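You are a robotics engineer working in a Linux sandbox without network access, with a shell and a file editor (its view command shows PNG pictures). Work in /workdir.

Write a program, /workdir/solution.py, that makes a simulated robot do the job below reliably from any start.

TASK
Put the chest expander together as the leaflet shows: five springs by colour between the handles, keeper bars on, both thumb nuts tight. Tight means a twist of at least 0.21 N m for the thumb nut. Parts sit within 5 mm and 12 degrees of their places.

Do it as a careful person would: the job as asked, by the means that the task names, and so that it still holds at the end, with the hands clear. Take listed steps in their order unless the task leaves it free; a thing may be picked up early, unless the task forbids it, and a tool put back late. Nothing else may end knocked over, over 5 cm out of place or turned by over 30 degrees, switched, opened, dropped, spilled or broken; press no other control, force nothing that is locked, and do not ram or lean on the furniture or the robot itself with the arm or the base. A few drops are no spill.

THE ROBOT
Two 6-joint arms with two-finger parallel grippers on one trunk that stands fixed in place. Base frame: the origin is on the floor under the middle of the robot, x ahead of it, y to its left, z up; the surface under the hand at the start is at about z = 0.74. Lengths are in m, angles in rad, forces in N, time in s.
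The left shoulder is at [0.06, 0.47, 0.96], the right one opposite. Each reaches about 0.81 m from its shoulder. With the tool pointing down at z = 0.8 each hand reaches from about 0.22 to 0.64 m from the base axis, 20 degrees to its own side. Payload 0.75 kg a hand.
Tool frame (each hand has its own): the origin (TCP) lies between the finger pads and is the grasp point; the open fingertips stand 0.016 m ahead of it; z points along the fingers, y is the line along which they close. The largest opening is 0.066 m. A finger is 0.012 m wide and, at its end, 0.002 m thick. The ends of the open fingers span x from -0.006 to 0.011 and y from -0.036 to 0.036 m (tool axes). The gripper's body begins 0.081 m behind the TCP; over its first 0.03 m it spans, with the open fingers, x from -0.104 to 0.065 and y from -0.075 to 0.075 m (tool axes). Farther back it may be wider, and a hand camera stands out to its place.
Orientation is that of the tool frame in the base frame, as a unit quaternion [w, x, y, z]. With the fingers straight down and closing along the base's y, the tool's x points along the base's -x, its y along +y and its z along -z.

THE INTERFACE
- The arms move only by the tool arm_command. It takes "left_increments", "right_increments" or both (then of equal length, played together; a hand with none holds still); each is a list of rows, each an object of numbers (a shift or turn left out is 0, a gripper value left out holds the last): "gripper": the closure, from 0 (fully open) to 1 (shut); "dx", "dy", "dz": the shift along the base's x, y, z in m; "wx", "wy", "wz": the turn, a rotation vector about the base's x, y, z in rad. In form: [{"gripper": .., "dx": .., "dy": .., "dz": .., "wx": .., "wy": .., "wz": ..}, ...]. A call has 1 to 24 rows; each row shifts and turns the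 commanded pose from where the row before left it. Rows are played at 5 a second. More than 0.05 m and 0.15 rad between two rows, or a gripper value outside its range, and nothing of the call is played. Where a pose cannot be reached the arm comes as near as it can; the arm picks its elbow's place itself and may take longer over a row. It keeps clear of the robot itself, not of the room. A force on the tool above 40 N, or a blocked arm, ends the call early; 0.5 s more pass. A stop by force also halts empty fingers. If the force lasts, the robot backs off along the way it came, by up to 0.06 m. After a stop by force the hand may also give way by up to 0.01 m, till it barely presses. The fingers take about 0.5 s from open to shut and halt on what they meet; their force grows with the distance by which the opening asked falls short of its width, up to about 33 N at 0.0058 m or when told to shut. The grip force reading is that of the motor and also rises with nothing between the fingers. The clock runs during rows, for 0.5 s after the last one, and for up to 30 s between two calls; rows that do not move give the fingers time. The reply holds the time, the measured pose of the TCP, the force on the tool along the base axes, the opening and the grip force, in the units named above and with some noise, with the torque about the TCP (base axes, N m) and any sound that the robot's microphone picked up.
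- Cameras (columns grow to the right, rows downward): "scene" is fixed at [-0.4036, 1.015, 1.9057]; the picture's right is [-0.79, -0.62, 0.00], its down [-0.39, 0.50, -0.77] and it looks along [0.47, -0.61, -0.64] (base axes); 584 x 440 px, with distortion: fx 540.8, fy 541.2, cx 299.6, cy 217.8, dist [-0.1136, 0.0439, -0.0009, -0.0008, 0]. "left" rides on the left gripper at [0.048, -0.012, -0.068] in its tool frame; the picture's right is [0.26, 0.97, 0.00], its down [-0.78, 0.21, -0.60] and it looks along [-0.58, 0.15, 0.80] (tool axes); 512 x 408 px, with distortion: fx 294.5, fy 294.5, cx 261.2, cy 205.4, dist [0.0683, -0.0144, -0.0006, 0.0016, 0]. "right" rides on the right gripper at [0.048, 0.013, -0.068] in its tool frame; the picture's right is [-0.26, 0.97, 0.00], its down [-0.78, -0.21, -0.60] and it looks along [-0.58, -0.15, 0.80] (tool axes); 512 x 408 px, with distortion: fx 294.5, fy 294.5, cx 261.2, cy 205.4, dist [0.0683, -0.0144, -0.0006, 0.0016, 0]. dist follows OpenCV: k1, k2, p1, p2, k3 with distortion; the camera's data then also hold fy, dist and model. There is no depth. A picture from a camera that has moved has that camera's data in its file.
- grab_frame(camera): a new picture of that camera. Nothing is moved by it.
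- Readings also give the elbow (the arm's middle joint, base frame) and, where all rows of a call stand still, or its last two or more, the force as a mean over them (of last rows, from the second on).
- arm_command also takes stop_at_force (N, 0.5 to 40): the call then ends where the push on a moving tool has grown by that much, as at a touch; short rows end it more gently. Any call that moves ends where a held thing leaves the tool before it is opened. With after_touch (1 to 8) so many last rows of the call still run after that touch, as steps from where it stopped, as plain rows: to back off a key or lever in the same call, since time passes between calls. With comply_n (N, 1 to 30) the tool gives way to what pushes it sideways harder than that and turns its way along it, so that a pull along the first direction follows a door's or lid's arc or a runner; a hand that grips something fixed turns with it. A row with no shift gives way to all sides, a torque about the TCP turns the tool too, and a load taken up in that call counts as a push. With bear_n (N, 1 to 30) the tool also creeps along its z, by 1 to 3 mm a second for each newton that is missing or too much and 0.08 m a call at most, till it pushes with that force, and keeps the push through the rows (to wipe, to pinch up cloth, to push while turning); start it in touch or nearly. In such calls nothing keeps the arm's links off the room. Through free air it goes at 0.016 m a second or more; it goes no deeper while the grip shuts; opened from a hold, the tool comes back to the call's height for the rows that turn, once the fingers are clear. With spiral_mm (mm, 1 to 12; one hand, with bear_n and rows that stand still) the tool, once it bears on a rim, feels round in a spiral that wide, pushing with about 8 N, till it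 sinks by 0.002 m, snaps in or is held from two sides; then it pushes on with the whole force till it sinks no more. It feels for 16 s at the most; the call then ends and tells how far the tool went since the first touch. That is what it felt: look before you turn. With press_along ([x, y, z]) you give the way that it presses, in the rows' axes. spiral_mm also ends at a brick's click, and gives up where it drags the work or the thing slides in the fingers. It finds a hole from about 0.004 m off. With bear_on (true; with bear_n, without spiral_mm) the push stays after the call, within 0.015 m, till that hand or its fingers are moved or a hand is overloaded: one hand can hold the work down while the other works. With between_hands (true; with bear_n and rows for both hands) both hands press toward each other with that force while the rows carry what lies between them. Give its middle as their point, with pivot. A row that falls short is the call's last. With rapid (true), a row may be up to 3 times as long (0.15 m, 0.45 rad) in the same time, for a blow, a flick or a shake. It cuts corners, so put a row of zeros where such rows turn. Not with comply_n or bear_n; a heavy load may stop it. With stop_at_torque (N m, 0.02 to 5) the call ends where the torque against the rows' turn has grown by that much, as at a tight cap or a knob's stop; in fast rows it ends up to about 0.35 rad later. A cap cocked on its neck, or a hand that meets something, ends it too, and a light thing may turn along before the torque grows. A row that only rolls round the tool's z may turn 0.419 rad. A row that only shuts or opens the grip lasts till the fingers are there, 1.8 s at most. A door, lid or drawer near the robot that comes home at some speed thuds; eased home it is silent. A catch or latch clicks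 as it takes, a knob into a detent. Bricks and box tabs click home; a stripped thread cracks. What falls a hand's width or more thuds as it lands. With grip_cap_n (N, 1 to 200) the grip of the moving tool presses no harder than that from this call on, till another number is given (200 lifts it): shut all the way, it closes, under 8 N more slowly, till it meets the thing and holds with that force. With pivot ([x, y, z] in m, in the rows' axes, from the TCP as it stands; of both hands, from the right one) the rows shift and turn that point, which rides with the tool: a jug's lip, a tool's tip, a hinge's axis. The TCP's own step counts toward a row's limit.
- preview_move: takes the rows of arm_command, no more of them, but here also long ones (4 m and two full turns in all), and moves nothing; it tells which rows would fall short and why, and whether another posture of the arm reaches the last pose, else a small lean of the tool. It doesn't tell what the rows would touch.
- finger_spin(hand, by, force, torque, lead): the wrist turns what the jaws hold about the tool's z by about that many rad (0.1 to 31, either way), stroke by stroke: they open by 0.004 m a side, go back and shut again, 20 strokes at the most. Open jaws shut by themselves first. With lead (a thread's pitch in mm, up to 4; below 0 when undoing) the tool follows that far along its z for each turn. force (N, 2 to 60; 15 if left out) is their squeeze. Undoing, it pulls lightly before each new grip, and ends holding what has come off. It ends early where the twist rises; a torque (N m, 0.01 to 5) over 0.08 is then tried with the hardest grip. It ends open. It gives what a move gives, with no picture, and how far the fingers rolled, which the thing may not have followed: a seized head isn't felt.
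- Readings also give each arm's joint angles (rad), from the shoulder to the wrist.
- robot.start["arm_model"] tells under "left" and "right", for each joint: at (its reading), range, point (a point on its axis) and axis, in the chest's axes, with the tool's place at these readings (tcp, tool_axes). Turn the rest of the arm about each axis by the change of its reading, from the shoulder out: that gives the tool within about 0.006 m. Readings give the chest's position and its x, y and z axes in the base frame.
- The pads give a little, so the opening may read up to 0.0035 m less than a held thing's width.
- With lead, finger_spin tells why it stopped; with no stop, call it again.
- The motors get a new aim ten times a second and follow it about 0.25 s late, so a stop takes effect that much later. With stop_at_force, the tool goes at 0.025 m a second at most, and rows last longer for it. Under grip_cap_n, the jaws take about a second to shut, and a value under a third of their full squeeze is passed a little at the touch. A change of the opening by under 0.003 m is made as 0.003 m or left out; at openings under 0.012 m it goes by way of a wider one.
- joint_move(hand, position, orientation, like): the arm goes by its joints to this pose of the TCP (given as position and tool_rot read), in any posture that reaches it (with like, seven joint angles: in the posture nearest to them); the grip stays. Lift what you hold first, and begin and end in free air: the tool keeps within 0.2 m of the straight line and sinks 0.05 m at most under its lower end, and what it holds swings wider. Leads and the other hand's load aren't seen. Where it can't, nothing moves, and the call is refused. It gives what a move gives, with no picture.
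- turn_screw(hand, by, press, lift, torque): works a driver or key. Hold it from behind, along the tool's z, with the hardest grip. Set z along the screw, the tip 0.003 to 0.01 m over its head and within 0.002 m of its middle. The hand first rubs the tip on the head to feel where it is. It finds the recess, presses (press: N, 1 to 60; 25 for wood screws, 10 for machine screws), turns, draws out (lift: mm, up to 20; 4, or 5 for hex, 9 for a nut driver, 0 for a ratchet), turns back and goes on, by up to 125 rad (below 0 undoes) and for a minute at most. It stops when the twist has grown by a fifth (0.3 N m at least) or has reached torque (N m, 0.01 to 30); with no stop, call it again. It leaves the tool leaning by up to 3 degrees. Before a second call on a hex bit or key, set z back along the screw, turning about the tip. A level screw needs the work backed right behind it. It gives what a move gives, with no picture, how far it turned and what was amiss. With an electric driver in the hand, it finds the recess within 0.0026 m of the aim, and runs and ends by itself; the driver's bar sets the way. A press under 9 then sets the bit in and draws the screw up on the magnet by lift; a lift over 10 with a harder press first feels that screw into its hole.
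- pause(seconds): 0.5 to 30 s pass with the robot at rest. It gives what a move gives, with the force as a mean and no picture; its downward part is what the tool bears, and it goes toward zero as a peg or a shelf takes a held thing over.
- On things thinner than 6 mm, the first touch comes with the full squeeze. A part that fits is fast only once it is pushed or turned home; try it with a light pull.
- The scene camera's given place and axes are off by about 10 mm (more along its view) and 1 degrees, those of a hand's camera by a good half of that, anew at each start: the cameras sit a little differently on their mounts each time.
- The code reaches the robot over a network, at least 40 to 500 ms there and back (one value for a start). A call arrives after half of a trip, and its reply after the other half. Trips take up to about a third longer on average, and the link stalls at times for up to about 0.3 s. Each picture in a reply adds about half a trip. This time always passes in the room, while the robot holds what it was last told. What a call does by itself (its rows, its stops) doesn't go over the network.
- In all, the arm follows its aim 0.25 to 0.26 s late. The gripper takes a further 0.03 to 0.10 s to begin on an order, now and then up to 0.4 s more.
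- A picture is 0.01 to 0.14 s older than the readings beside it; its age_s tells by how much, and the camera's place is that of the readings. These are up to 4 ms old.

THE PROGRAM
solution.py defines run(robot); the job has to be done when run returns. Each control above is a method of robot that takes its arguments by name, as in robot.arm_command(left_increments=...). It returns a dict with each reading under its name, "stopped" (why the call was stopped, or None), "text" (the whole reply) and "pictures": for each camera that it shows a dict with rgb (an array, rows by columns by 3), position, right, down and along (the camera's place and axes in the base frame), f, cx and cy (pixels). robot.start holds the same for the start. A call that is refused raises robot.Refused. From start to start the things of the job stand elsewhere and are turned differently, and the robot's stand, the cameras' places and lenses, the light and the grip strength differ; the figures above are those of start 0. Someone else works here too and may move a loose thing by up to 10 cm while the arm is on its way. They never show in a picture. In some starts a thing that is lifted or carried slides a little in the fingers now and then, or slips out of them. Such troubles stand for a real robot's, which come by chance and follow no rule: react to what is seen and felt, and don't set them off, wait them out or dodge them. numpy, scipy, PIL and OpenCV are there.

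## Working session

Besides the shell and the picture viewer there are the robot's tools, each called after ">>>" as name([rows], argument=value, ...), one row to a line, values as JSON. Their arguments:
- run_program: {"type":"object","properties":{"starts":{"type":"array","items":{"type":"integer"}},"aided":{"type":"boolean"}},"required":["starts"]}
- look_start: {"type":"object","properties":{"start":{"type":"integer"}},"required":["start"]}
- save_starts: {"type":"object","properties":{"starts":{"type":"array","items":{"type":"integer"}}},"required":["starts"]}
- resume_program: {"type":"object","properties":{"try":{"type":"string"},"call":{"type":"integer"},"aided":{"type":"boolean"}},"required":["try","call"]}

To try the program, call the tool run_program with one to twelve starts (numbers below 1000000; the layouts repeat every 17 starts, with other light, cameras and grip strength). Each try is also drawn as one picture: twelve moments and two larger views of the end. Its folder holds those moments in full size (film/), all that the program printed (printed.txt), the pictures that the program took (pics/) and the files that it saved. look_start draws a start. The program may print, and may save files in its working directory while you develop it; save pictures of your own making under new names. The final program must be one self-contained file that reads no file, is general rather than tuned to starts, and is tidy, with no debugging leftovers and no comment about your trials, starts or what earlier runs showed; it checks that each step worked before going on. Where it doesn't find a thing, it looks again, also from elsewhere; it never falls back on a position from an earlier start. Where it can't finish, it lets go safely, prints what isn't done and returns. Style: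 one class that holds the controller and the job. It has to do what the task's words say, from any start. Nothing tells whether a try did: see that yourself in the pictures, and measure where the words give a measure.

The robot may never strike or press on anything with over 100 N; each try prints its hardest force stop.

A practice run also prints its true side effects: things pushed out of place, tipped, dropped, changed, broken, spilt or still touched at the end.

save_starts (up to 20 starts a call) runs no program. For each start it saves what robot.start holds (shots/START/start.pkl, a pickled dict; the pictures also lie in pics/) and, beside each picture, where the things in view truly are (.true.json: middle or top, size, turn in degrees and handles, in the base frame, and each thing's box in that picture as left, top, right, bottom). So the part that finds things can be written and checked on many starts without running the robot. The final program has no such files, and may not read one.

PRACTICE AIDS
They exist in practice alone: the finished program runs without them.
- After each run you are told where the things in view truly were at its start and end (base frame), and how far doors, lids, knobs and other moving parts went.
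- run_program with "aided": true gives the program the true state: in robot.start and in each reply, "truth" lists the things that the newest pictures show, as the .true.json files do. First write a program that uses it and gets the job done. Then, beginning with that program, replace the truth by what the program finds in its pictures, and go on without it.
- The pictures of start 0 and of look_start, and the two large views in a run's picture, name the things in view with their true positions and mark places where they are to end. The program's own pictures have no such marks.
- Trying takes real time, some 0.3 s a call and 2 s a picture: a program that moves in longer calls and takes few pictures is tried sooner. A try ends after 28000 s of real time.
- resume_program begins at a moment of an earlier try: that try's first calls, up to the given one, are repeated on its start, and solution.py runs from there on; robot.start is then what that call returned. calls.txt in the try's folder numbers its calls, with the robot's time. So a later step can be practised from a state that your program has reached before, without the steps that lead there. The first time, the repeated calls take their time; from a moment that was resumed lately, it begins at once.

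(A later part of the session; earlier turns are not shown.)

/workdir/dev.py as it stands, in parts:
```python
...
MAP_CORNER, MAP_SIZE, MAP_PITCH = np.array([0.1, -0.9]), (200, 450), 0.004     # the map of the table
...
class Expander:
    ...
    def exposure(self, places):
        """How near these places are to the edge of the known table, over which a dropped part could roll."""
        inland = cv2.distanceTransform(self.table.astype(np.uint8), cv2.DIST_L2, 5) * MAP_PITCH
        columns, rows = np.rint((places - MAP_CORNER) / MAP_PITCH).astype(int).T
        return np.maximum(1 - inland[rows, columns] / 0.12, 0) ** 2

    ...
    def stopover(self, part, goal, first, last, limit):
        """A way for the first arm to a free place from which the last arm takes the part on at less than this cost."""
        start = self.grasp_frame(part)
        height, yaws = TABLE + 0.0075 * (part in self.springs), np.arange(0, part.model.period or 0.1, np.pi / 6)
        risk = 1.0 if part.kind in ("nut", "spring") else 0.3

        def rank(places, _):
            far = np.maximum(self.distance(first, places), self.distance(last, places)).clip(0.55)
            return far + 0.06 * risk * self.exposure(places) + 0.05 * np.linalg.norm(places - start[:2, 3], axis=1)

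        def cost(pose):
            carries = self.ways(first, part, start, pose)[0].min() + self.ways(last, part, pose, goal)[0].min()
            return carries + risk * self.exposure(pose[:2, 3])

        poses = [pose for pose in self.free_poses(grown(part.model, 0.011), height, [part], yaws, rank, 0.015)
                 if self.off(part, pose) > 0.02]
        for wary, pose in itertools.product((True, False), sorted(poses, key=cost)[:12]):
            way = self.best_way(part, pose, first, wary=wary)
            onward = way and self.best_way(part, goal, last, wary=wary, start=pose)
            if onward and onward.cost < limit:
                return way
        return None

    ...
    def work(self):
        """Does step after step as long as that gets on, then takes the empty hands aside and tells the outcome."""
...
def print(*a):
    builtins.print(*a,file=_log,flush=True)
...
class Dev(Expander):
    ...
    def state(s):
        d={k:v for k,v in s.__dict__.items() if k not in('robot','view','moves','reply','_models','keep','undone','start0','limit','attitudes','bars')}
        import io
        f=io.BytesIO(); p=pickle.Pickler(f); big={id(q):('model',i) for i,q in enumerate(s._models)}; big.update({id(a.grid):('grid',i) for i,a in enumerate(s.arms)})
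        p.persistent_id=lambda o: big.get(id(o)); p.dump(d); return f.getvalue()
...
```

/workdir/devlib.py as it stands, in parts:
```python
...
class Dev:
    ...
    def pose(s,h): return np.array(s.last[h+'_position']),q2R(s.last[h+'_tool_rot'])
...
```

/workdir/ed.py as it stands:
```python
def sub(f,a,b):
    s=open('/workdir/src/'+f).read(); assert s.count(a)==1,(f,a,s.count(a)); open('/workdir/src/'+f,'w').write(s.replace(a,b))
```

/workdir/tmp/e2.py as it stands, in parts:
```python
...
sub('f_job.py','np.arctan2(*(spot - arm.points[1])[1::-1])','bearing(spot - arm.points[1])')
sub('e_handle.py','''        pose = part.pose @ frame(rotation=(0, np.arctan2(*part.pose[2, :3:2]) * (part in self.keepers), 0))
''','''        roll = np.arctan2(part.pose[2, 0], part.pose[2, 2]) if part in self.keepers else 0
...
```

```bash
cd /workdir; cat t54.py; cat dry.py | head -70
```

```text
import sys,glob,re,io,contextlib,builtins
import dry,dev
from dev import *
import numpy as np
def state(run):
    ms=sorted(int(x) for x in re.findall(r'M_(\d+)',' '.join(glob.glob(run+'/M_*.pkl'))))
    for m in ms[1:4]:
        try: return dry.make(f'{run}/M_{m}.pkl')
        except TypeError: pass
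def shove(s,part,rng,reach,log):
    others=[p for p in s.parts if p is not part and p not in s.boards]
    for _ in range(200):
        a=rng.uniform(0,6.28); d=rng.uniform(0.01,reach); xy=part.pose[:2,3]+d*np.array([np.cos(a),np.sin(a)])
        pose=flat(*xy,TABLE,yaw_of(part.pose)+rng.uniform(-1,1)*(0.6 if reach<0.11 else 3.14))
        f=s.footprint([part],[pose]); b=s.footprint(s.boards)
        if (f&~s.table).any() or (f&s.footprint(others,margin=0.004)).any(): continue
        if (f&b).any():
            if (f&~b).any() or (part in s.springs)!=(f&s.footprint(s.boards[1:])).any(): continue
            pose[2,3]+=0.01925 if part in s.springs else BOARD
        elif part in s.springs: pose[2,3]+=0.0075
        if min(s.distance(a,xy) for a in s.arms)>0.72: continue
        part.pose=pose; log.append(f'SHOVE {part.name} {six(pose)[[0,1,5]]}'); return
def trial(run,seed,verbose=False):
    rng=np.random.default_rng(seed); log=[]
    dev.print=dry.print=lambda *a: log.append(' '.join(map(str,a)))
    s=state(run)
    if s is None: return
    if seed:
        when=set(rng.integers(2,12,size=3)); count=[0]; step0=s.next_step
        for a in s.arms: a.offsets=rng.normal(size=6)*[0.004,0.004,0.004,0.03,0.03,0.03]
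        def next_step(f):
            count[0]+=1
            if count[0] in when and not any(a.part for a in s.arms):
                loose=[p for p in s.parts if p not in s.boards and (p in s.handles and not any(map(s.is_seated,s.springs)) or p not in s.handles and not s.is_seated(p))]
                shove(s,loose[rng.integers(len(loose))],rng,0.1 if rng.random()<0.6 else 0.3,log)
            step0(f)
        s.next_step=next_step
    t=time.time()
    try: s.work()
    except Exception as e: log.append('EXC '+repr(e)+traceback.format_exc()[-300:])
    g=[l for l in log if 'grasp' in l]; tr=sorted(set(l[9:] for l in log if 'Trouble' in l))
    if verbose: builtins.print('\n'.join(l for l in log if not l.startswith('STEP')))
    ok='together' in log[-1]
    builtins.print(run[5:],int(run.split('start')[1])%17,'seed',seed,'ok' if ok else 'FAIL '+log[-1][:50],'grasps',len(g),'cpu %.0f'%(time.time()-t),tr,[l[6:] for l in log if 'SHOVE' in l] if not ok or tr or len(g)>27 else '',flush=True)
if __name__=='__main__':
    for seed in eval(sys.argv[1]):
        for k,run in enumerate(sys.argv[2:]): trial(run,seed and seed*100+k)
import sys,json,io
from dev import *
import dev
class Dry(Dev):
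    keep=False; verbose=False
    def call(s,control,**a):
        s.calls+=1
        for arm in s.arms:
            rows=a.get(arm.name+'_increments')
            if rows:
                if 'gripper' in rows[-1]:
                    w=s.OPEN*(1-rows[-1]['gripper']); arm.width=w if w>0.001 else s.next_width
                else: arm.joints=s.target if s.target is not None else arm.aim
        s.reply=dict(s.reply,stopped=None); return s.reply
    def drive(s,arm,target,*a,**k):
        s.target=target; Expander.drive(s,arm,target,*a,**k); s.trace(arm); s.target=None
    def trace(s,arm): s.maxroll=max(getattr(s,'maxroll',0),abs(arm.joints[5])); s.minelb=min(getattr(s,'minelb',9),arm.joints[2])
    def grasp(s,part,way,*a): s.next_width=way.hold.width; print('    grasp',way.arm.name,part.name,'tilt',way.hold.tilt,'lean',way.hold.lean,'round',way.hold.round,'cost %.2f'%way.cost,six(part.pose)[[0,1,5]],'->',six(way.goal)[[0,1,5]]); super().grasp(part,way,*a)
    def look(s,arm,*w):
        s.calls+=2; s.looks+=1; s.view=SimpleNamespace(fits={id(p):1 for p in w})
        for p in w: p.missing=False
        return True
    def report(s,*a):
        if s.verbose: super().report(*a)
    def mark(s,n): pass
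    def rest(s,arm): arm.adrift=False; super().rest(arm)
    def take_nut(s,arm,*a): s.next_width=0.026; arm.nut.pose[2,3]=max(arm.nut.pose[2,3]-0.001,0.762); return super().take_nut(arm,*a)
    def square(s,arm): s.leeway=1; return 0.0
    def find(s,part,afresh=False): part.missing=False
    def inch(s,arm): super().inch(arm); return 0.5 if arm.shut else 0.1
dev.finish=lambda s:None
def make(path):
    d=pickle.load(open(path,'rb')); old=Dev(SimpleNamespace(start=d['start'])); old.restore(d['state'])
    s=Dry(SimpleNamespace(start=d['start'],Refused=KeyError)); old.site+0; s.table=old.table
    for p,q in zip(s.parts,old.parts): p.pose=s.level(q.pose); p.pose[2,3]=TABLE+(0 if q.pose[2,3]<TABLE+0.004 else 0.01925 if p.kind=='spring' else 0.008)
    for a,b in zip(s.arms,old.arms): a.offsets,a.shift,a.mount,a.joints,a.aim=b.offsets,b.shift,b.mount,b.joints,b.joints
    s.survey=lambda:None
    return s
if __name__=='__main__':
  for path in sys.argv[1:]:
    print('=====',path); s=make(path); t=time.time()
    try:
        s.work()
    except Exception: traceback.print_exc()
    print('calls',s.calls,'looks',s.looks,'roll',s.maxroll,'elbow',s.minelb,'cpu',time.time()-t)
```

```bash
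cd /workdir; cat > t64.py <<'EOF'
import sys,t54,dry,dev,builtins
from dev import *
out=[]
def grasp(s,part,way,*a):
    if part.kind in('nut',):
        inland=cv2.distanceTransform(s.table.astype(np.uint8),cv2.DIST_L2,5)*MAP_PITCH; c,r=np.rint((part.pose[:2,3]-MAP_CORNER)/MAP_PITCH).astype(int)
        out.append(f"{way.arm.name[0]} {part.pose[0,3]:.2f},{part.pose[1,3]:.2f} in{inland[r,c]*100:.0f} t{way.hold.tilt} c{way.cost:.1f}")
    s.next_width=way.hold.width; Dev.grasp(s,part,way,*a)
dry.Dry.grasp=grasp
for run in sys.argv[1:]:
    out.clear(); log=[]; dev.print=dry.print=lambda *a: log.append(' '.join(map(str,a)))
    s=t54.state(run); s.work(); builtins.print(int(run.split('start')[1])%17,'together' in log[-1],sum('Next' in l for l in log),' | '.join(out),flush=True)
EOF
export OMP_NUM_THREADS=1; python3 build.py; python3 t64.py $(cat tmp/A) > tmp/o1 & python3 t64.py $(cat tmp/B) > tmp/o2; wait; cat tmp/o1 tmp/o2
python3 - <<'EOF'
import sys; sys.path.insert(0,'/workdir')
from ed import sub
sub('e_handle.py','inland[rows, columns] / 0.12, 0)','inland[rows, columns] / 0.15, 0)')
sub('e_handle.py','''risk = 1.0 if part.kind in ("nut", "spring") else 0.3''','''risk = {"nut": 2.5, "spring": 1.0}.get(part.kind, 0.2)''')
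EOF
python3 build.py; echo; python3 t64.py $(cat tmp/A) > tmp/o1 & python3 t64.py $(cat tmp/B) > tmp/o2; wait; cat tmp/o1 tmp/o2
```

```text
0 True 21 l 0.39,0.36 in9 t0 c0.0 | r 0.36,0.00 in8 t0 c0.1 | l 0.47,0.37 in17 t0 c0.0 | r 0.58,-0.59 in10 t0 c0.0
1 True 20 l 0.44,0.51 in11 t0 c0.1 | r 0.39,0.02 in6 t0.17 c0.2 | l 0.49,0.50 in16 t0 c0.0 | r 0.59,-0.42 in11 t0 c0.0
2 True 21 l 0.44,0.46 in11 t0.17 c0.2 | r 0.40,0.00 in8 t0.17 c0.2 | l 0.51,0.46 in18 t0 c0.0 | r 0.60,-0.46 in12 t0 c0.0
3 True 21 l 0.33,0.35 in9 t0 c0.0 | r 0.34,-0.00 in10 t0 c0.0 | l 0.41,0.35 in16 t0 c0.0 | r 0.54,-0.29 in12 t0 c0.0
4 True 22 l 0.39,0.51 in10 t0 c0.0 | r 0.37,0.03 in9 t0.17 c0.2 | l 0.45,0.51 in16 t0 c0.0 | r 0.59,-0.44 in10 t0 c0.0
5 True 20 l 0.34,0.41 in9 t0 c0.0 | r 0.34,0.00 in11 t0 c0.0 | l 0.42,0.40 in16 t0 c0.0 | r 0.52,-0.22 in11 t0 c0.0
6 True 21 l 0.48,0.45 in10 t0.32 c0.3 | r 0.45,0.00 in8 t0.32 c0.3 | l 0.56,0.45 in18 t0 c0.0 | r 0.59,-0.46 in12 t0 c0.0
7 True 20 l 0.32,0.51 in7 t0 c0.1 | r 0.34,0.01 in11 t0 c0.0 | l 0.41,0.51 in16 t0 c0.0 | r 0.59,-0.42 in11 t0 c0.0
8 True 20 l 0.44,0.51 in10 t0.17 c0.2 | r 0.42,0.00 in8 t0.17 c0.2 | l 0.51,0.49 in17 t0 c0.0 | r 0.60,-0.44 in10 t0 c0.0
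9 True 20 l 0.37,0.36 in8 t0 c0.0 | r 0.35,0.00 in7 t0 c0.0 | l 0.44,0.36 in16 t0 c0.0 | r 0.58,-0.57 in10 t0 c0.0
10 True 19 l 0.41,0.50 in8 t0 c0.0 | r 0.41,0.03 in9 t0.32 c0.3 | l 0.47,0.52 in15 t0 c0.0 | r 0.59,-0.46 in7 t0 c0.1
11 True 21 l 0.49,0.45 in10 t0.17 c0.3 | r 0.45,0.00 in7 t0.32 c0.3 | l 0.56,0.46 in17 t0 c0.0 | r 0.44,-0.30 in6 t0 c0.1
12 True 21 l 0.35,0.34 in9 t0 c0.0 | r 0.35,-0.00 in11 t0 c0.0 | l 0.42,0.34 in17 t0 c0.0 | r 0.59,-0.55 in14 t0 c0.0
13 True 20 l 0.48,0.45 in10 t0.32 c0.3 | r 0.45,-0.00 in7 t0.17 c0.3 | l 0.55,0.46 in16 t0 c0.0 | r 0.60,-0.48 in10 t0 c0.0
14 True 19 l 0.38,0.50 in10 t0 c0.0 | r 0.36,0.04 in8 t0.17 c0.2 | l 0.45,0.50 in17 t0 c0.0 | r 0.36,-0.41 in8 t0 c0.0
15 True 20 l 0.40,0.51 in11 t0 c0.0 | r 0.37,0.04 in9 t0.17 c0.2 | l 0.47,0.50 in18 t0 c0.0 | r 0.54,-0.48 in6 t0 c0.0
16 True 20 l 0.43,0.51 in10 t0 c0.0 | r 0.40,0.04 in8 t0.32 c0.3 | l 0.52,0.52 in17 t0 c0.0 | r 0.59,-0.44 in9 t0 c0.1

0 True 21 l 0.39,0.36 in9 t0.17 c0.2 | r 0.41,-0.00 in13 t0.17 c0.2 | l 0.47,0.37 in17 t0 c0.0 | r 0.58,-0.59 in10 t0 c0.0
1 True 20 l 0.44,0.51 in11 t0.17 c0.2 | r 0.44,0.02 in12 t0.32 c0.3 | l 0.49,0.50 in16 t0 c0.0 | r 0.59,-0.42 in11 t0 c0.0
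2 True 21 l 0.44,0.46 in11 t0.32 c0.3 | r 0.46,0.00 in13 t0.32 c0.3 | l 0.51,0.46 in18 t0 c0.0 | r 0.60,-0.46 in12 t0 c0.0
3 True 21 l 0.33,0.35 in9 t0 c0.1 | r 0.36,-0.00 in12 t0 c0.0 | l 0.41,0.35 in16 t0 c0.0 | r 0.54,-0.29 in12 t0 c0.0
4 True 22 l 0.39,0.51 in10 t0 c0.1 | r 0.41,0.04 in13 t0.32 c0.3 | l 0.45,0.51 in16 t0 c0.0 | r 0.59,-0.44 in10 t0 c0.0
5 True 20 l 0.34,0.41 in9 t0 c0.0 | r 0.35,0.00 in12 t0 c0.0 | l 0.42,0.40 in16 t0 c0.0 | r 0.52,-0.22 in11 t0 c0.0
6 True 21 l 0.48,0.45 in10 t0.32 c0.4 | r 0.47,0.00 in10 t0.32 c0.4 | l 0.56,0.45 in18 t0 c0.0 | r 0.60,-0.46 in12 t0 c0.0
7 True 20 l 0.32,0.51 in7 t0 c0.1 | r 0.35,0.01 in12 t0 c0.0 | l 0.41,0.51 in16 t0 c0.0 | r 0.59,-0.42 in11 t0 c0.0
8 True 20 l 0.44,0.51 in10 t0.17 c0.3 | r 0.45,0.00 in12 t0.32 c0.3 | l 0.51,0.49 in17 t0 c0.0 | r 0.59,-0.44 in10 t0 c0.0
9 True 20 l 0.37,0.36 in8 t0.17 c0.2 | r 0.41,0.00 in13 t0.17 c0.2 | l 0.44,0.36 in16 t0 c0.0 | r 0.58,-0.57 in10 t0 c0.0
10 True 19 l 0.41,0.50 in8 t0.17 c0.2 | r 0.46,0.03 in14 t0.45 c0.5 | l 0.47,0.52 in15 t0 c0.0 | r 0.59,-0.46 in7 t0 c0.1
11 True 21 l 0.49,0.45 in10 t0.45 c0.5 | r 0.50,-0.00 in12 t0.32 c0.5 | l 0.56,0.46 in17 t0 c0.0 | r 0.44,-0.30 in6 t0 c0.1
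12 True 21 l 0.35,0.34 in9 t0 c0.0 | r 0.36,-0.00 in12 t0 c0.0 | l 0.42,0.34 in17 t0 c0.0 | r 0.59,-0.55 in14 t0 c0.0
13 True 21 l 0.48,0.45 in10 t0.45 c0.5 | r 0.50,0.00 in12 t0.45 c0.5 | l 0.55,0.46 in16 t0 c0.0 | r 0.59,-0.48 in10 t0 c0.0
14 True 20 l 0.38,0.50 in10 t0 c0.0 | r 0.41,0.04 in13 t0.32 c0.3 | l 0.45,0.50 in17 t0 c0.0 | r 0.57,-0.46 in8 t0 c0.0
15 True 20 l 0.40,0.51 in11 t0 c0.0 | r 0.41,0.04 in13 t0.32 c0.3 | l 0.47,0.50 in18 t0 c0.0 | r 0.51,-0.46 in7 t0 c0.0
16 True 20 l 0.43,0.51 in10 t0.17 c0.2 | r 0.46,0.03 in13 t0.45 c0.5 | l 0.52,0.52 in17 t0 c0.0 | r 0.59,-0.44 in9 t0 c0.1
```

```bash
cd /workdir; ls; wc -l src/*.py; cat final.py
```

```text
L0097.jpg
L0098.jpg
L0100.jpg
L0101.jpg
L0135.jpg
L0138.jpg
L0144.jpg
L0147.jpg
L0178.jpg
L0181.jpg
L0189.jpg
L0192.jpg
L0215.jpg
L0218.jpg
L0231.jpg
L0234.jpg
L0253.jpg
L0256.jpg
L0269.jpg
L0272.jpg
L0291.jpg
L0294.jpg
L0307.jpg
L0310.jpg
L0330.jpg
L0333.jpg
L0343.jpg
L0346.jpg
L0369.jpg
L0372.jpg
L0379.jpg
L0382.jpg
L0406.jpg
L0409.jpg
L0442.jpg
L0445.jpg
L0479.jpg
L0482.jpg
L0516.jpg
L0519.jpg
L0551.jpg
L0554.jpg
__pycache__
ba.py
ba_init.py
ba_show.py
build.py
core.py
dbg.py
dev.py
devlib.py
dry.py
e.py
ed.py
ffit.py
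ffit2.py
final.py
final_solution.py
kerr.py
kerr2.py
kin.py
map.png
mont.py
p1.py
p2.py
p3.py
p4.py
p5.py
p6.py
p7.py
pics
plot.py
runs
shots
solution.py
src
start0
t10.py
t11.py
t12.py
t13.py
t14.py
t15.py
t16.py
t17.py
t18.py
t19.py
t2.py
t20.py
t21.py
t22.py
t23.py
t24.py
t25.py
t26.py
t27.py
t28.py
t29.py
t3.py
t30.py
t31.py
t32.py
t33.py
t34.py
t35.py
t36.py
t37.py
t38.py
t39.py
t4.py
t40.py
t41.py
t42.py
t43.py
t44.py
t45.py
t46.py
t47.py
t48.py
t49.py
t5.py
t50.py
t51.py
t52.py
t53.py
t54.py
t55.py
t56.py
t57.py
t58.py
t59.py
t6.py
t60.py
t61.py
t62.py
t63.py
t64.py
t7.py
t8.py
t9.py
t_survey.py
tm.py
tm2.py
tmp
vis0.py
   527 src/a_geom.py
   403 src/b_filter.py
   183 src/c_motion.py
   109 src/d_survey.py
   294 src/e_handle.py
   552 src/f_job.py
    11 src/x1.py
     5 src/x10.py
    13 src/x11.py
    36 src/x12.py
    12 src/x2.py
    17 src/x3.py
     5 src/x4.py
     7 src/x5.py
    38 src/x6.py
    36 src/x7.py
    17 src/x8.py
    20 src/x9.py
   101 src/z_dev.py
  2386 total
"""Builds the finished program (no development hooks) as final_solution.py; with an argument also as solution.py."""
import glob,re,sys,ast
text=''.join(open(f).read() for f in sorted(glob.glob('src/[a-f]_*.py')))
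text=re.sub(r'        else:\n +self\.report\("rejected".*\n','',text)
text=re.sub(r'(?m)^ +self\.(report|note)\(.*\n','',text)
text=text.replace('\n    def note(self, *args):\n        pass\n','')
text=text.replace('def observe(what, *needed)','def observe(*needed)').replace('observe("hover", ','observe(')
text=re.sub(r'observe\("\w+"\)','observe()',text)
text=text.rstrip('\n')+'\n\n\ndef run(robot):\n    Expander(robot).work()\n'
tree=ast.parse(text)
open('final_solution.py','w').write(text)
if sys.argv[1:]: open('solution.py','w').write(text)
for i,l in enumerate(text.split('\n'),1):
    if len(l)>120 or l!=l.rstrip(): print(i,len(l),l.strip()[:150])
names=[n.id for n in ast.walk(tree) if isinstance(n,ast.Name) and isinstance(n.ctx,ast.Load)]+[n.attr for n in ast.walk(tree) if isinstance(n,ast.Attribute) and isinstance(n.ctx,ast.Load)]
for n in ast.walk(tree):
    if isinstance(n,ast.FunctionDef):
        if n.name not in names and n.name not in('run','__init__'): print('unused function',n.name)
        loads={m.id for m in ast.walk(n) if isinstance(m,ast.Name) and isinstance(m.ctx,ast.Load)}
        stores={m.id for m in ast.walk(n) if isinstance(m,ast.Name) and isinstance(m.ctx,ast.Store)}|{a.arg for a in n.args.args}
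        if stores-loads-{'_'}: print('unused in',n.name,stores-loads-{'_'})
    if isinstance(n,ast.Attribute) and isinstance(n.ctx,ast.Store) and n.attr not in names: print('attribute never read',n.attr,n.lineno)
    if isinstance(n,ast.Call) and getattr(n.func,'id','')=='SimpleNamespace':
        for k in n.keywords:
            if k.arg not in names: print('field never read',k.arg,n.lineno)
import builtins
defined={n.id for n in ast.walk(tree) if isinstance(n,ast.Name) and isinstance(n.ctx,ast.Store)}|{n.name for n in ast.walk(tree) if isinstance(n,(ast.FunctionDef,ast.ClassDef))}|{n.arg for n in ast.walk(tree) if isinstance(n,ast.arg)}|{(n.asname or n.name) for n in ast.walk(tree) if isinstance(n,ast.alias)}|{n.name for n in ast.walk(tree) if isinstance(n,ast.ExceptHandler)}|set(dir(builtins))
print('undefined',{n.id for n in ast.walk(tree) if isinstance(n,ast.Name)}-defined)
selfs={n.attr for n in ast.walk(tree) if isinstance(n,ast.Attribute) and getattr(n.value,'id','')=='self' and isinstance(n.ctx,ast.Load)}
print('unknown attributes',selfs-defined-{n.attr for n in ast.walk(tree) if isinstance(n,ast.Attribute) and isinstance(n.ctx,ast.Store)}, len(text.split('\n')),'lines')
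```

```bash
cd /workdir; cat src/e_handle.py
```

```text
    # ------------------------------------------------------------------- taking and laying down

    @staticmethod
    def level(pose):
        return flat(*pose[:3, 3], yaw_of(pose))

    def grasp_frame(self, part):
        """The part's pose as the holds are reckoned from it: a long part's roll and a doubtful slant do not count."""
        if part.holder and not part.model.period:
            axis = part.holder.hold.pose[:3, :3] @ part.pose[:3, 2]
            slant = np.cross((0, 0, 1), axis) * (axis[2] < 0.997)
            return frame(part.pose[:3, 3], part.holder.hold.pose[:3, :3].T @ turn(slant))
        if part in self.springs:
            along = part.pose[:3, 0]
            across = np.cross(part.holder.hold.pose[2, :3] if part.holder else (0, 0, 1), along)
            across /= np.linalg.norm(across)
            return frame(part.pose[:3, 3], np.c_[along, across, np.cross(along, across)])
        if part.holder:
            return part.pose
        roll = np.arctan2(part.pose[2, 0], part.pose[2, 2]) if part in self.keepers else 0
        pose = part.pose @ frame(rotation=(0, roll, 0))
        return self.level(pose) if pose[2, 2] > 0.998 else pose

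    def carrying(self, arm, goal, rise=0.0):
        """The tool pose that has the held part so far above the goal."""
        return raised(goal, rise) @ inverse(self.grasp_frame(arm.part))

    @staticmethod
    def alike(part, pose):
        """All poses in which the part would lie just as in this one."""
        return [pose @ flat(0, 0, 0, yaw) for yaw in np.arange(0, 6.2, part.model.period or np.pi / 6)]

    def crowded(self, part, tool, width):
        """Whether the opened fingers would meet another part."""
        points = 1e-3 * np.array([(x * (1 + rise / 25), side * (width * 500 + outer * (2 + rise * 0.45)), 16 - rise)
                                  for x in (-4, 3, 10) for side in (1, -1) for outer in (0, 1)
                                  for rise in (0, 6, 12, 20, 30)])
        return any(inside(other.model, carry(inverse(other.pose) @ tool, points), 5e-4) for other in self.parts
                   if other is not part and other not in self.boards and other.pose is not None and not other.holder)

    def ways(self, arm, part, start, goal):
        """The cost of each hold for carrying a part from start to goal, and the goal's best form for it."""
        poses = np.array([hold.pose for hold in part.model.holds])
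        goals = self.alike(part, goal)
        there = np.array([strain(arm, goal @ poses) for goal in goals])
        costs = np.array([hold.cost for hold in part.model.holds]) + strain(arm, start @ poses) + there.min(0)
        return costs, [goals[k] for k in there.argmin(0)]

    def best_way(self, part, goal, arm, suits=lambda hold, end: True, wary=True, start=None):
        """Hold and goal for one carry, or None if the arm cannot do it. Unless wary, it may brush a neighbour."""
        start = self.grasp_frame(part) if start is None else start
        costs, goals = self.ways(arm, part, start, goal)
        for cost, hold, end in sorted(zip(costs, part.model.holds, goals), key=lambda option: option[0]):
            poses = [raised(pose @ hold.pose, rise) for pose in (start, end) for rise in (0, 0.08)]
            if (cost < np.inf and suits(hold, end) and all(self.reach(arm, pose, 0.42) is not None for pose in poses)
                    and not (wary and self.crowded(part, poses[0], hold.width + 0.008))):
                return SimpleNamespace(cost=cost, arm=arm, hold=hold, goal=end)
        return None

    def free_poses(self, model, height, ignored, yaws, rank, margin, count=12):
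        """For each heading, the best-ranked places where a model fits on the bare table."""
        others = [part for part in self.parts if part not in ignored and part.pose is not None and not part.holder]
        free = (self.table & ~self.footprint(others, margin=margin)).astype(np.uint8)
        for yaw in yaws:
            corners = ground_plan(model, flat(0, 0, 0, yaw)) / MAP_PITCH
            half = int(np.abs(corners).max()) + 1
            kernel = np.zeros((2 * half + 1, 2 * half + 1), np.uint8)
            cv2.fillConvexPoly(kernel, np.rint(corners + half).astype(np.int32), 1)
            places = MAP_CORNER + MAP_PITCH * np.argwhere(cv2.erode(free, kernel, borderValue=0))[:, ::-1]
            for k in np.argsort(rank(places, yaw))[:count * 4:4]:
                yield flat(*places[k], height, yaw)

    def exposure(self, places):
        """How near these places are to the edge of the known table, over which a dropped part could roll."""
        inland = cv2.distanceTransform(self.table.astype(np.uint8), cv2.DIST_L2, 5) * MAP_PITCH
        columns, rows = np.rint((places - MAP_CORNER) / MAP_PITCH).astype(int).T
        return np.maximum(1 - inland[rows, columns] / 0.15, 0) ** 2

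    @staticmethod
    def distance(arm, places):
        """From the arm's shoulder, as seen from above."""
        return np.linalg.norm(places - arm.points[1][:2], axis=-1)

    def stopover(self, part, goal, first, last, limit):
        """A way for the first arm to a free place from which the last arm takes the part on at less than this cost."""
        start = self.grasp_frame(part)
        height, yaws = TABLE + 0.0075 * (part in self.springs), np.arange(0, part.model.period or 0.1, np.pi / 6)
        risk = {"nut": 2.5, "spring": 1.0}.get(part.kind, 0.2)

        def rank(places, _):
            far = np.maximum(self.distance(first, places), self.distance(last, places)).clip(0.55)
            return far + 0.06 * risk * self.exposure(places) + 0.05 * np.linalg.norm(places - start[:2, 3], axis=1)

        def cost(pose):
            carries = self.ways(first, part, start, pose)[0].min() + self.ways(last, part, pose, goal)[0].min()
            return carries + risk * self.exposure(pose[:2, 3])

        poses = [pose for pose in self.free_poses(grown(part.model, 0.011), height, [part], yaws, rank, 0.015)
                 if self.off(part, pose) > 0.02]
        for wary, pose in itertools.product((True, False), sorted(poses, key=cost)[:12]):
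            way = self.best_way(part, pose, first, wary=wary)
            onward = way and self.best_way(part, goal, last, wary=wary, start=pose)
            if onward and onward.cost < limit:
                return way
        return None

    def approach(self, arm, part, hold):
        """Brings the fingers to a hold, after a look from above and another from close by."""
        model, goal = part.model, self.grasp_frame(part) @ hold.pose
        for rise in (0.08, 0.022):
            self.travel(arm, raised(goal, rise))
            if not self.look(arm, part):
                part.missing = True
                raise RuntimeError("it is not where it was")
            if part.model is not model:
                raise RuntimeError("it lies another way up")
            before, goal = goal, self.grasp_frame(part) @ hold.pose
            if np.abs(twist(inverse(before) @ goal) / ([0.012] * 3 + [0.12] * 3)).max() > 1:
                raise RuntimeError("it has been moved")
        self.grip(arm, hold.width + 0.012)
        self.settle(arm, raised(goal, 0.018), 0.0015, height=0.003)
        self.move(arm, raised(goal, 0.003))
        self.settle(arm, goal, 0.001, height=0.001, tries=5)
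        self.shake([part], 0.0005)
        if np.linalg.norm(self.miss(arm, goal)) > 0.0035:
            raise RuntimeError("the fingers do not get to it")

    def grasp(self, part, way):
        """Shuts the fingers on a part."""
        arm, hold = way.arm, way.hold
        self.approach(arm, part, hold)
        self.grip(arm, 0.0)
        self.report("gripped", part, mm(arm.width), six(inverse(self.grasp_frame(part) @ hold.pose) @ self.tool(arm)))
        if not -0.005 < arm.width - hold.width < 0.003:
            self.grip(arm, hold.width + 0.012)
            raise RuntimeError("the fingers missed it")
        # The shut fingers have centred the part and squared it to their faces.
        tips = self.tool(arm) @ frame(TIP)
        off = twist(inverse(tips) @ self.grasp_frame(part) @ hold.pose @ frame(TIP))
        off *= (0, 1, 0, 0, 0, part.model.period > 0)
        off[3] = 0 if hold.round else np.arcsin((inverse(tips) @ part.pose)[1, 2])
        self.forget(part, frame(TIP) @ step(-off) @ inverse(tips) @ part.pose)
        part.holder, arm.part, arm.hold = arm, part, hold
        self.doubt[part.at, part.at] += self.slid(part, 1.0)

    def pick(self, part, way):
        if part.pose[2, 3] < TABLE + BOARD + 0.003:
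            part.home = self.level(part.pose)
        self.grasp(part, way)
        self.move(way.arm, raised(self.tool(way.arm), 0.035), pace=0.4)
        if part in self.springs:
            self.rise(way.arm)
            self.check_hold(way.arm)

    def check_hold(self, arm, *others):
        """Checks by the opening and by a picture that the part is in the hand, and learns how it sits there."""
        part = arm.part
        if arm.width < arm.hold.width - 0.006:
            raise RuntimeError("it has slipped out")
        seen = self.look(arm, part, *others)
        self.report("held", part, mm(arm.width), six(part.pose @ arm.hold.pose))
        return seen

    def let_go(self, arm, margin=0.004):
        """Opens a little, rises clear, and only then opens wide."""
        part, arm.part = arm.part, None
        self.hand_over(part, None)
        self.shake([part], 0.0008, 0.002)
        self.grip(arm, arm.hold.width + 2 * margin)
        self.move(arm, raised(self.tool(arm), 0.03), pace=0.4)
        self.grip(arm, self.OPEN)
        self.move(arm, raised(self.tool(arm), 0.04))

    def lower(self, arm, goal):
        """Takes the held part down to its place. If it has swung in the fingers, its low end is set down first
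        and the hand comes down about that end."""
        part, swung = arm.part, arm.part.pose
        swing = np.arcsin(np.cross(arm.hold.pose[2, :3], self.grasp_frame(part)[:3, 2])[1])
        if abs(swing) < 0.14:
            self.move(arm, self.carrying(arm, goal, 0.007), pace=0.5)
            return
        part.pose = frame(TIP, (0, -swing, 0)) @ frame(-TIP) @ swung
        end = self.carrying(arm, goal, 0.003)
        lowest = part.model.points[carry(end @ swung, part.model.points)[:, 2].argmin()]
        self.report("swung", part, np.degrees(swing))
        self.move(arm, frame(carry(end @ part.pose, lowest) - carry(end @ swung, lowest)) @ end, pace=0.5)
        self.move(arm, end, pace=0.3)

    def lay(self, arm, goal, within=0.002, watched=False, sliding=False):
        """Lays the held part down; goal() tells where. The other hand's camera may help."""
        part = arm.part
        if sliding:
            self.move(arm, raised(self.tool(arm), 0.004), pace=0.5)
            self.check_hold(arm)
        else:
            above = raised(goal() @ arm.hold.pose, 0.04)
            self.travel(arm, self.aloft(arm, above) if part in self.springs else above, pace=0.7)
            self.check_hold(arm)
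            self.lower(arm, goal())
        if watched:
            self.look(self.other(arm), *self.handles)
        corners = carry(part.pose, np.array([part.model.low, part.model.high]) * (1, 1, 0))
        self.settle(arm, self.carrying(arm, goal(), 0.0025), within, corners, 0.001)
        self.report("laid", part, six(inverse(goal()) @ self.place(part)), self.reply[arm.name + "_contact_force"])
        self.let_go(arm)
        self.rests(part, goal()[2, 3])
        part.missing = not self.look(arm, part)
        self.report("lies", part, six(inverse(goal()) @ self.place(part)))

    def tip(self, arm, goal, ground, margin):
        """Stands the held part on its edge, so that it falls over when the fingers open by the margin."""
        part = arm.part
        goal = raised(goal, ground - carry(goal, part.model.points)[:, 2].min())
        self.move(arm, self.carrying(arm, goal, 0.03), pace=0.6)
        self.check_hold(arm)
        self.move(arm, self.carrying(arm, goal, 0.005), pace=0.5)
        self.settle(arm, self.carrying(arm, goal, 0.0005), 0.005, height=0.001, tries=5)
        self.report("tipped", part, six(inverse(goal) @ self.place(part)), self.reply[arm.name + "_contact_force"])
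        self.let_go(arm, margin)
        self.find(part, afresh=True)
        self.report("now", part, part.model.angle, six(part.pose))

    def rests(self, part, height, within=0.0002):
        """Tells the filter that a part has come to lie level at this height."""
        self.shake([part], 0, 0.01)
        self.fuse(lambda: (part.pose, adjoint(inverse(part.pose)) @ self.place_rates(part)),
                  flat(*part.pose[:2, 3], height, yaw_of(part.pose)), spread(0, 0, 1, 0.1, 0.1, 0) / within ** 2)

    def off(self, part, goal):
        """How far the rim of a part is from where the goal would have it."""
        corners = np.array(list(itertools.product(*zip(part.model.low, part.model.high))))
        if not part.model.period:
            return np.linalg.norm(part.pose[:3, 3] - goal[:3, 3])
        return min(np.linalg.norm(carry(part.pose, corners) - carry(pose, corners), axis=1).max()
                   for pose in self.alike(part, goal))

    def bring(self, part, goal, arm, within=0.002, watched=False):
        """One carry toward a place on the table: to the place itself, or else to a stopover on the way there."""
        near = self.off(part, goal()) < 0.018 or part in self.handles and any(map(self.is_seated, self.springs))
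        way = self.best_way(part, goal(), arm, lambda hold, end: not near or np.trace(inverse(end) @ part.pose) > 3)
        if not way or way.cost > 1:
            for first in sorted(self.arms, key=lambda first: self.distance(first, part.pose[:2, 3])):
                detour = self.stopover(part, goal(), first, arm, way.cost - 0.3 if way else np.inf)
                if detour:
                    self.report("stopover", part, first.name, six(detour.goal), detour.hold.tilt, detour.hold.lean)
                    self.pick(part, detour)
                    self.lay(first, lambda: detour.goal)
                    return
        if not way:
            raise RuntimeError(f"a {part.name} is out of reach")
        turned = inverse(goal()) @ way.goal
        if watched:
            self.watch(self.other(arm))
        (self.grasp if near else self.pick)(part, way)
        self.lay(arm, lambda: goal() @ turned, within, watched, near)

    def room(self, places, yaw):
        """How far the expander would stay from the boards, with its middle at these places."""
        own, gaps = turn((0, 0, yaw))[:2, :2], []
        for board in self.boards:
            axes = np.c_[own, board.pose[:2, :2]]
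            extent = WHOLE.high[:2] @ np.abs(own.T @ axes) + board.model.high[:2] @ np.abs(board.pose[:2, :2].T @ axes)
            gaps.append((np.abs((places - board.pose[:2, 3]) @ axes) - extent).max(-1))
        return np.minimum(*gaps)

    def choose_site(self):
        """The middle of the expander, x toward the left handle: on bare table, each stud well within an arm's reach."""
        def rank(places, yaw):
            half, room = 0.12 * np.array([np.cos(yaw), np.sin(yaw)]), self.room(places, yaw)
            far = np.maximum(self.distance(self.left, places + half), self.distance(self.right, places - half))
            tight = 0.008 / np.maximum(room, 0.002) + 1000 * np.maximum(0.002 - room, 0)
            return far + np.maximum((far - 0.53) / 0.04, 0) ** 3 + tight + 1.5 * abs(yaw - np.pi / 2)

        options, yaws = [], np.radians(np.arange(30, 151, 2))
        for overhang in (0, 0.008, 0.016):
            core = grown(WHOLE, np.array([0, -overhang, 0]))
            options += [(rank(pose[:2, 3], yaw_of(pose)) + 40 * overhang, pose)
                        for pose in self.free_poses(core, TABLE, self.parts, yaws, rank, 0.0, 1)]
        if not options:
            raise RuntimeError("there is no room on the table")
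        return min(options, key=lambda option: option[0])[1]

    def parking(self, part, arm):
        """A free place beside the work, well within an arm's reach."""
        def rank(places, _):
            aside, far = np.linalg.norm(places - self.site[:2, 3], axis=-1), self.distance(arm, places)
            return (np.abs(far - 0.42) + 0.1 * aside + 0.5 * self.exposure(places)
                    + 10 * np.maximum(0.3 - aside, 0) + 10 * np.maximum(far - 0.54, 0))

        options = [(rank(pose[:2, 3], yaw) - 20 * room, pose) for yaw in (np.pi / 2, 0) for room in (0.02, 0.004)
                   for pose in self.free_poses(grown(part.model, room), TABLE, [part], [yaw], rank, 0.01, 1)]
        if not options:
            raise RuntimeError("there is no room on the table")
        return min(options, key=lambda option: option[0])[1]
```

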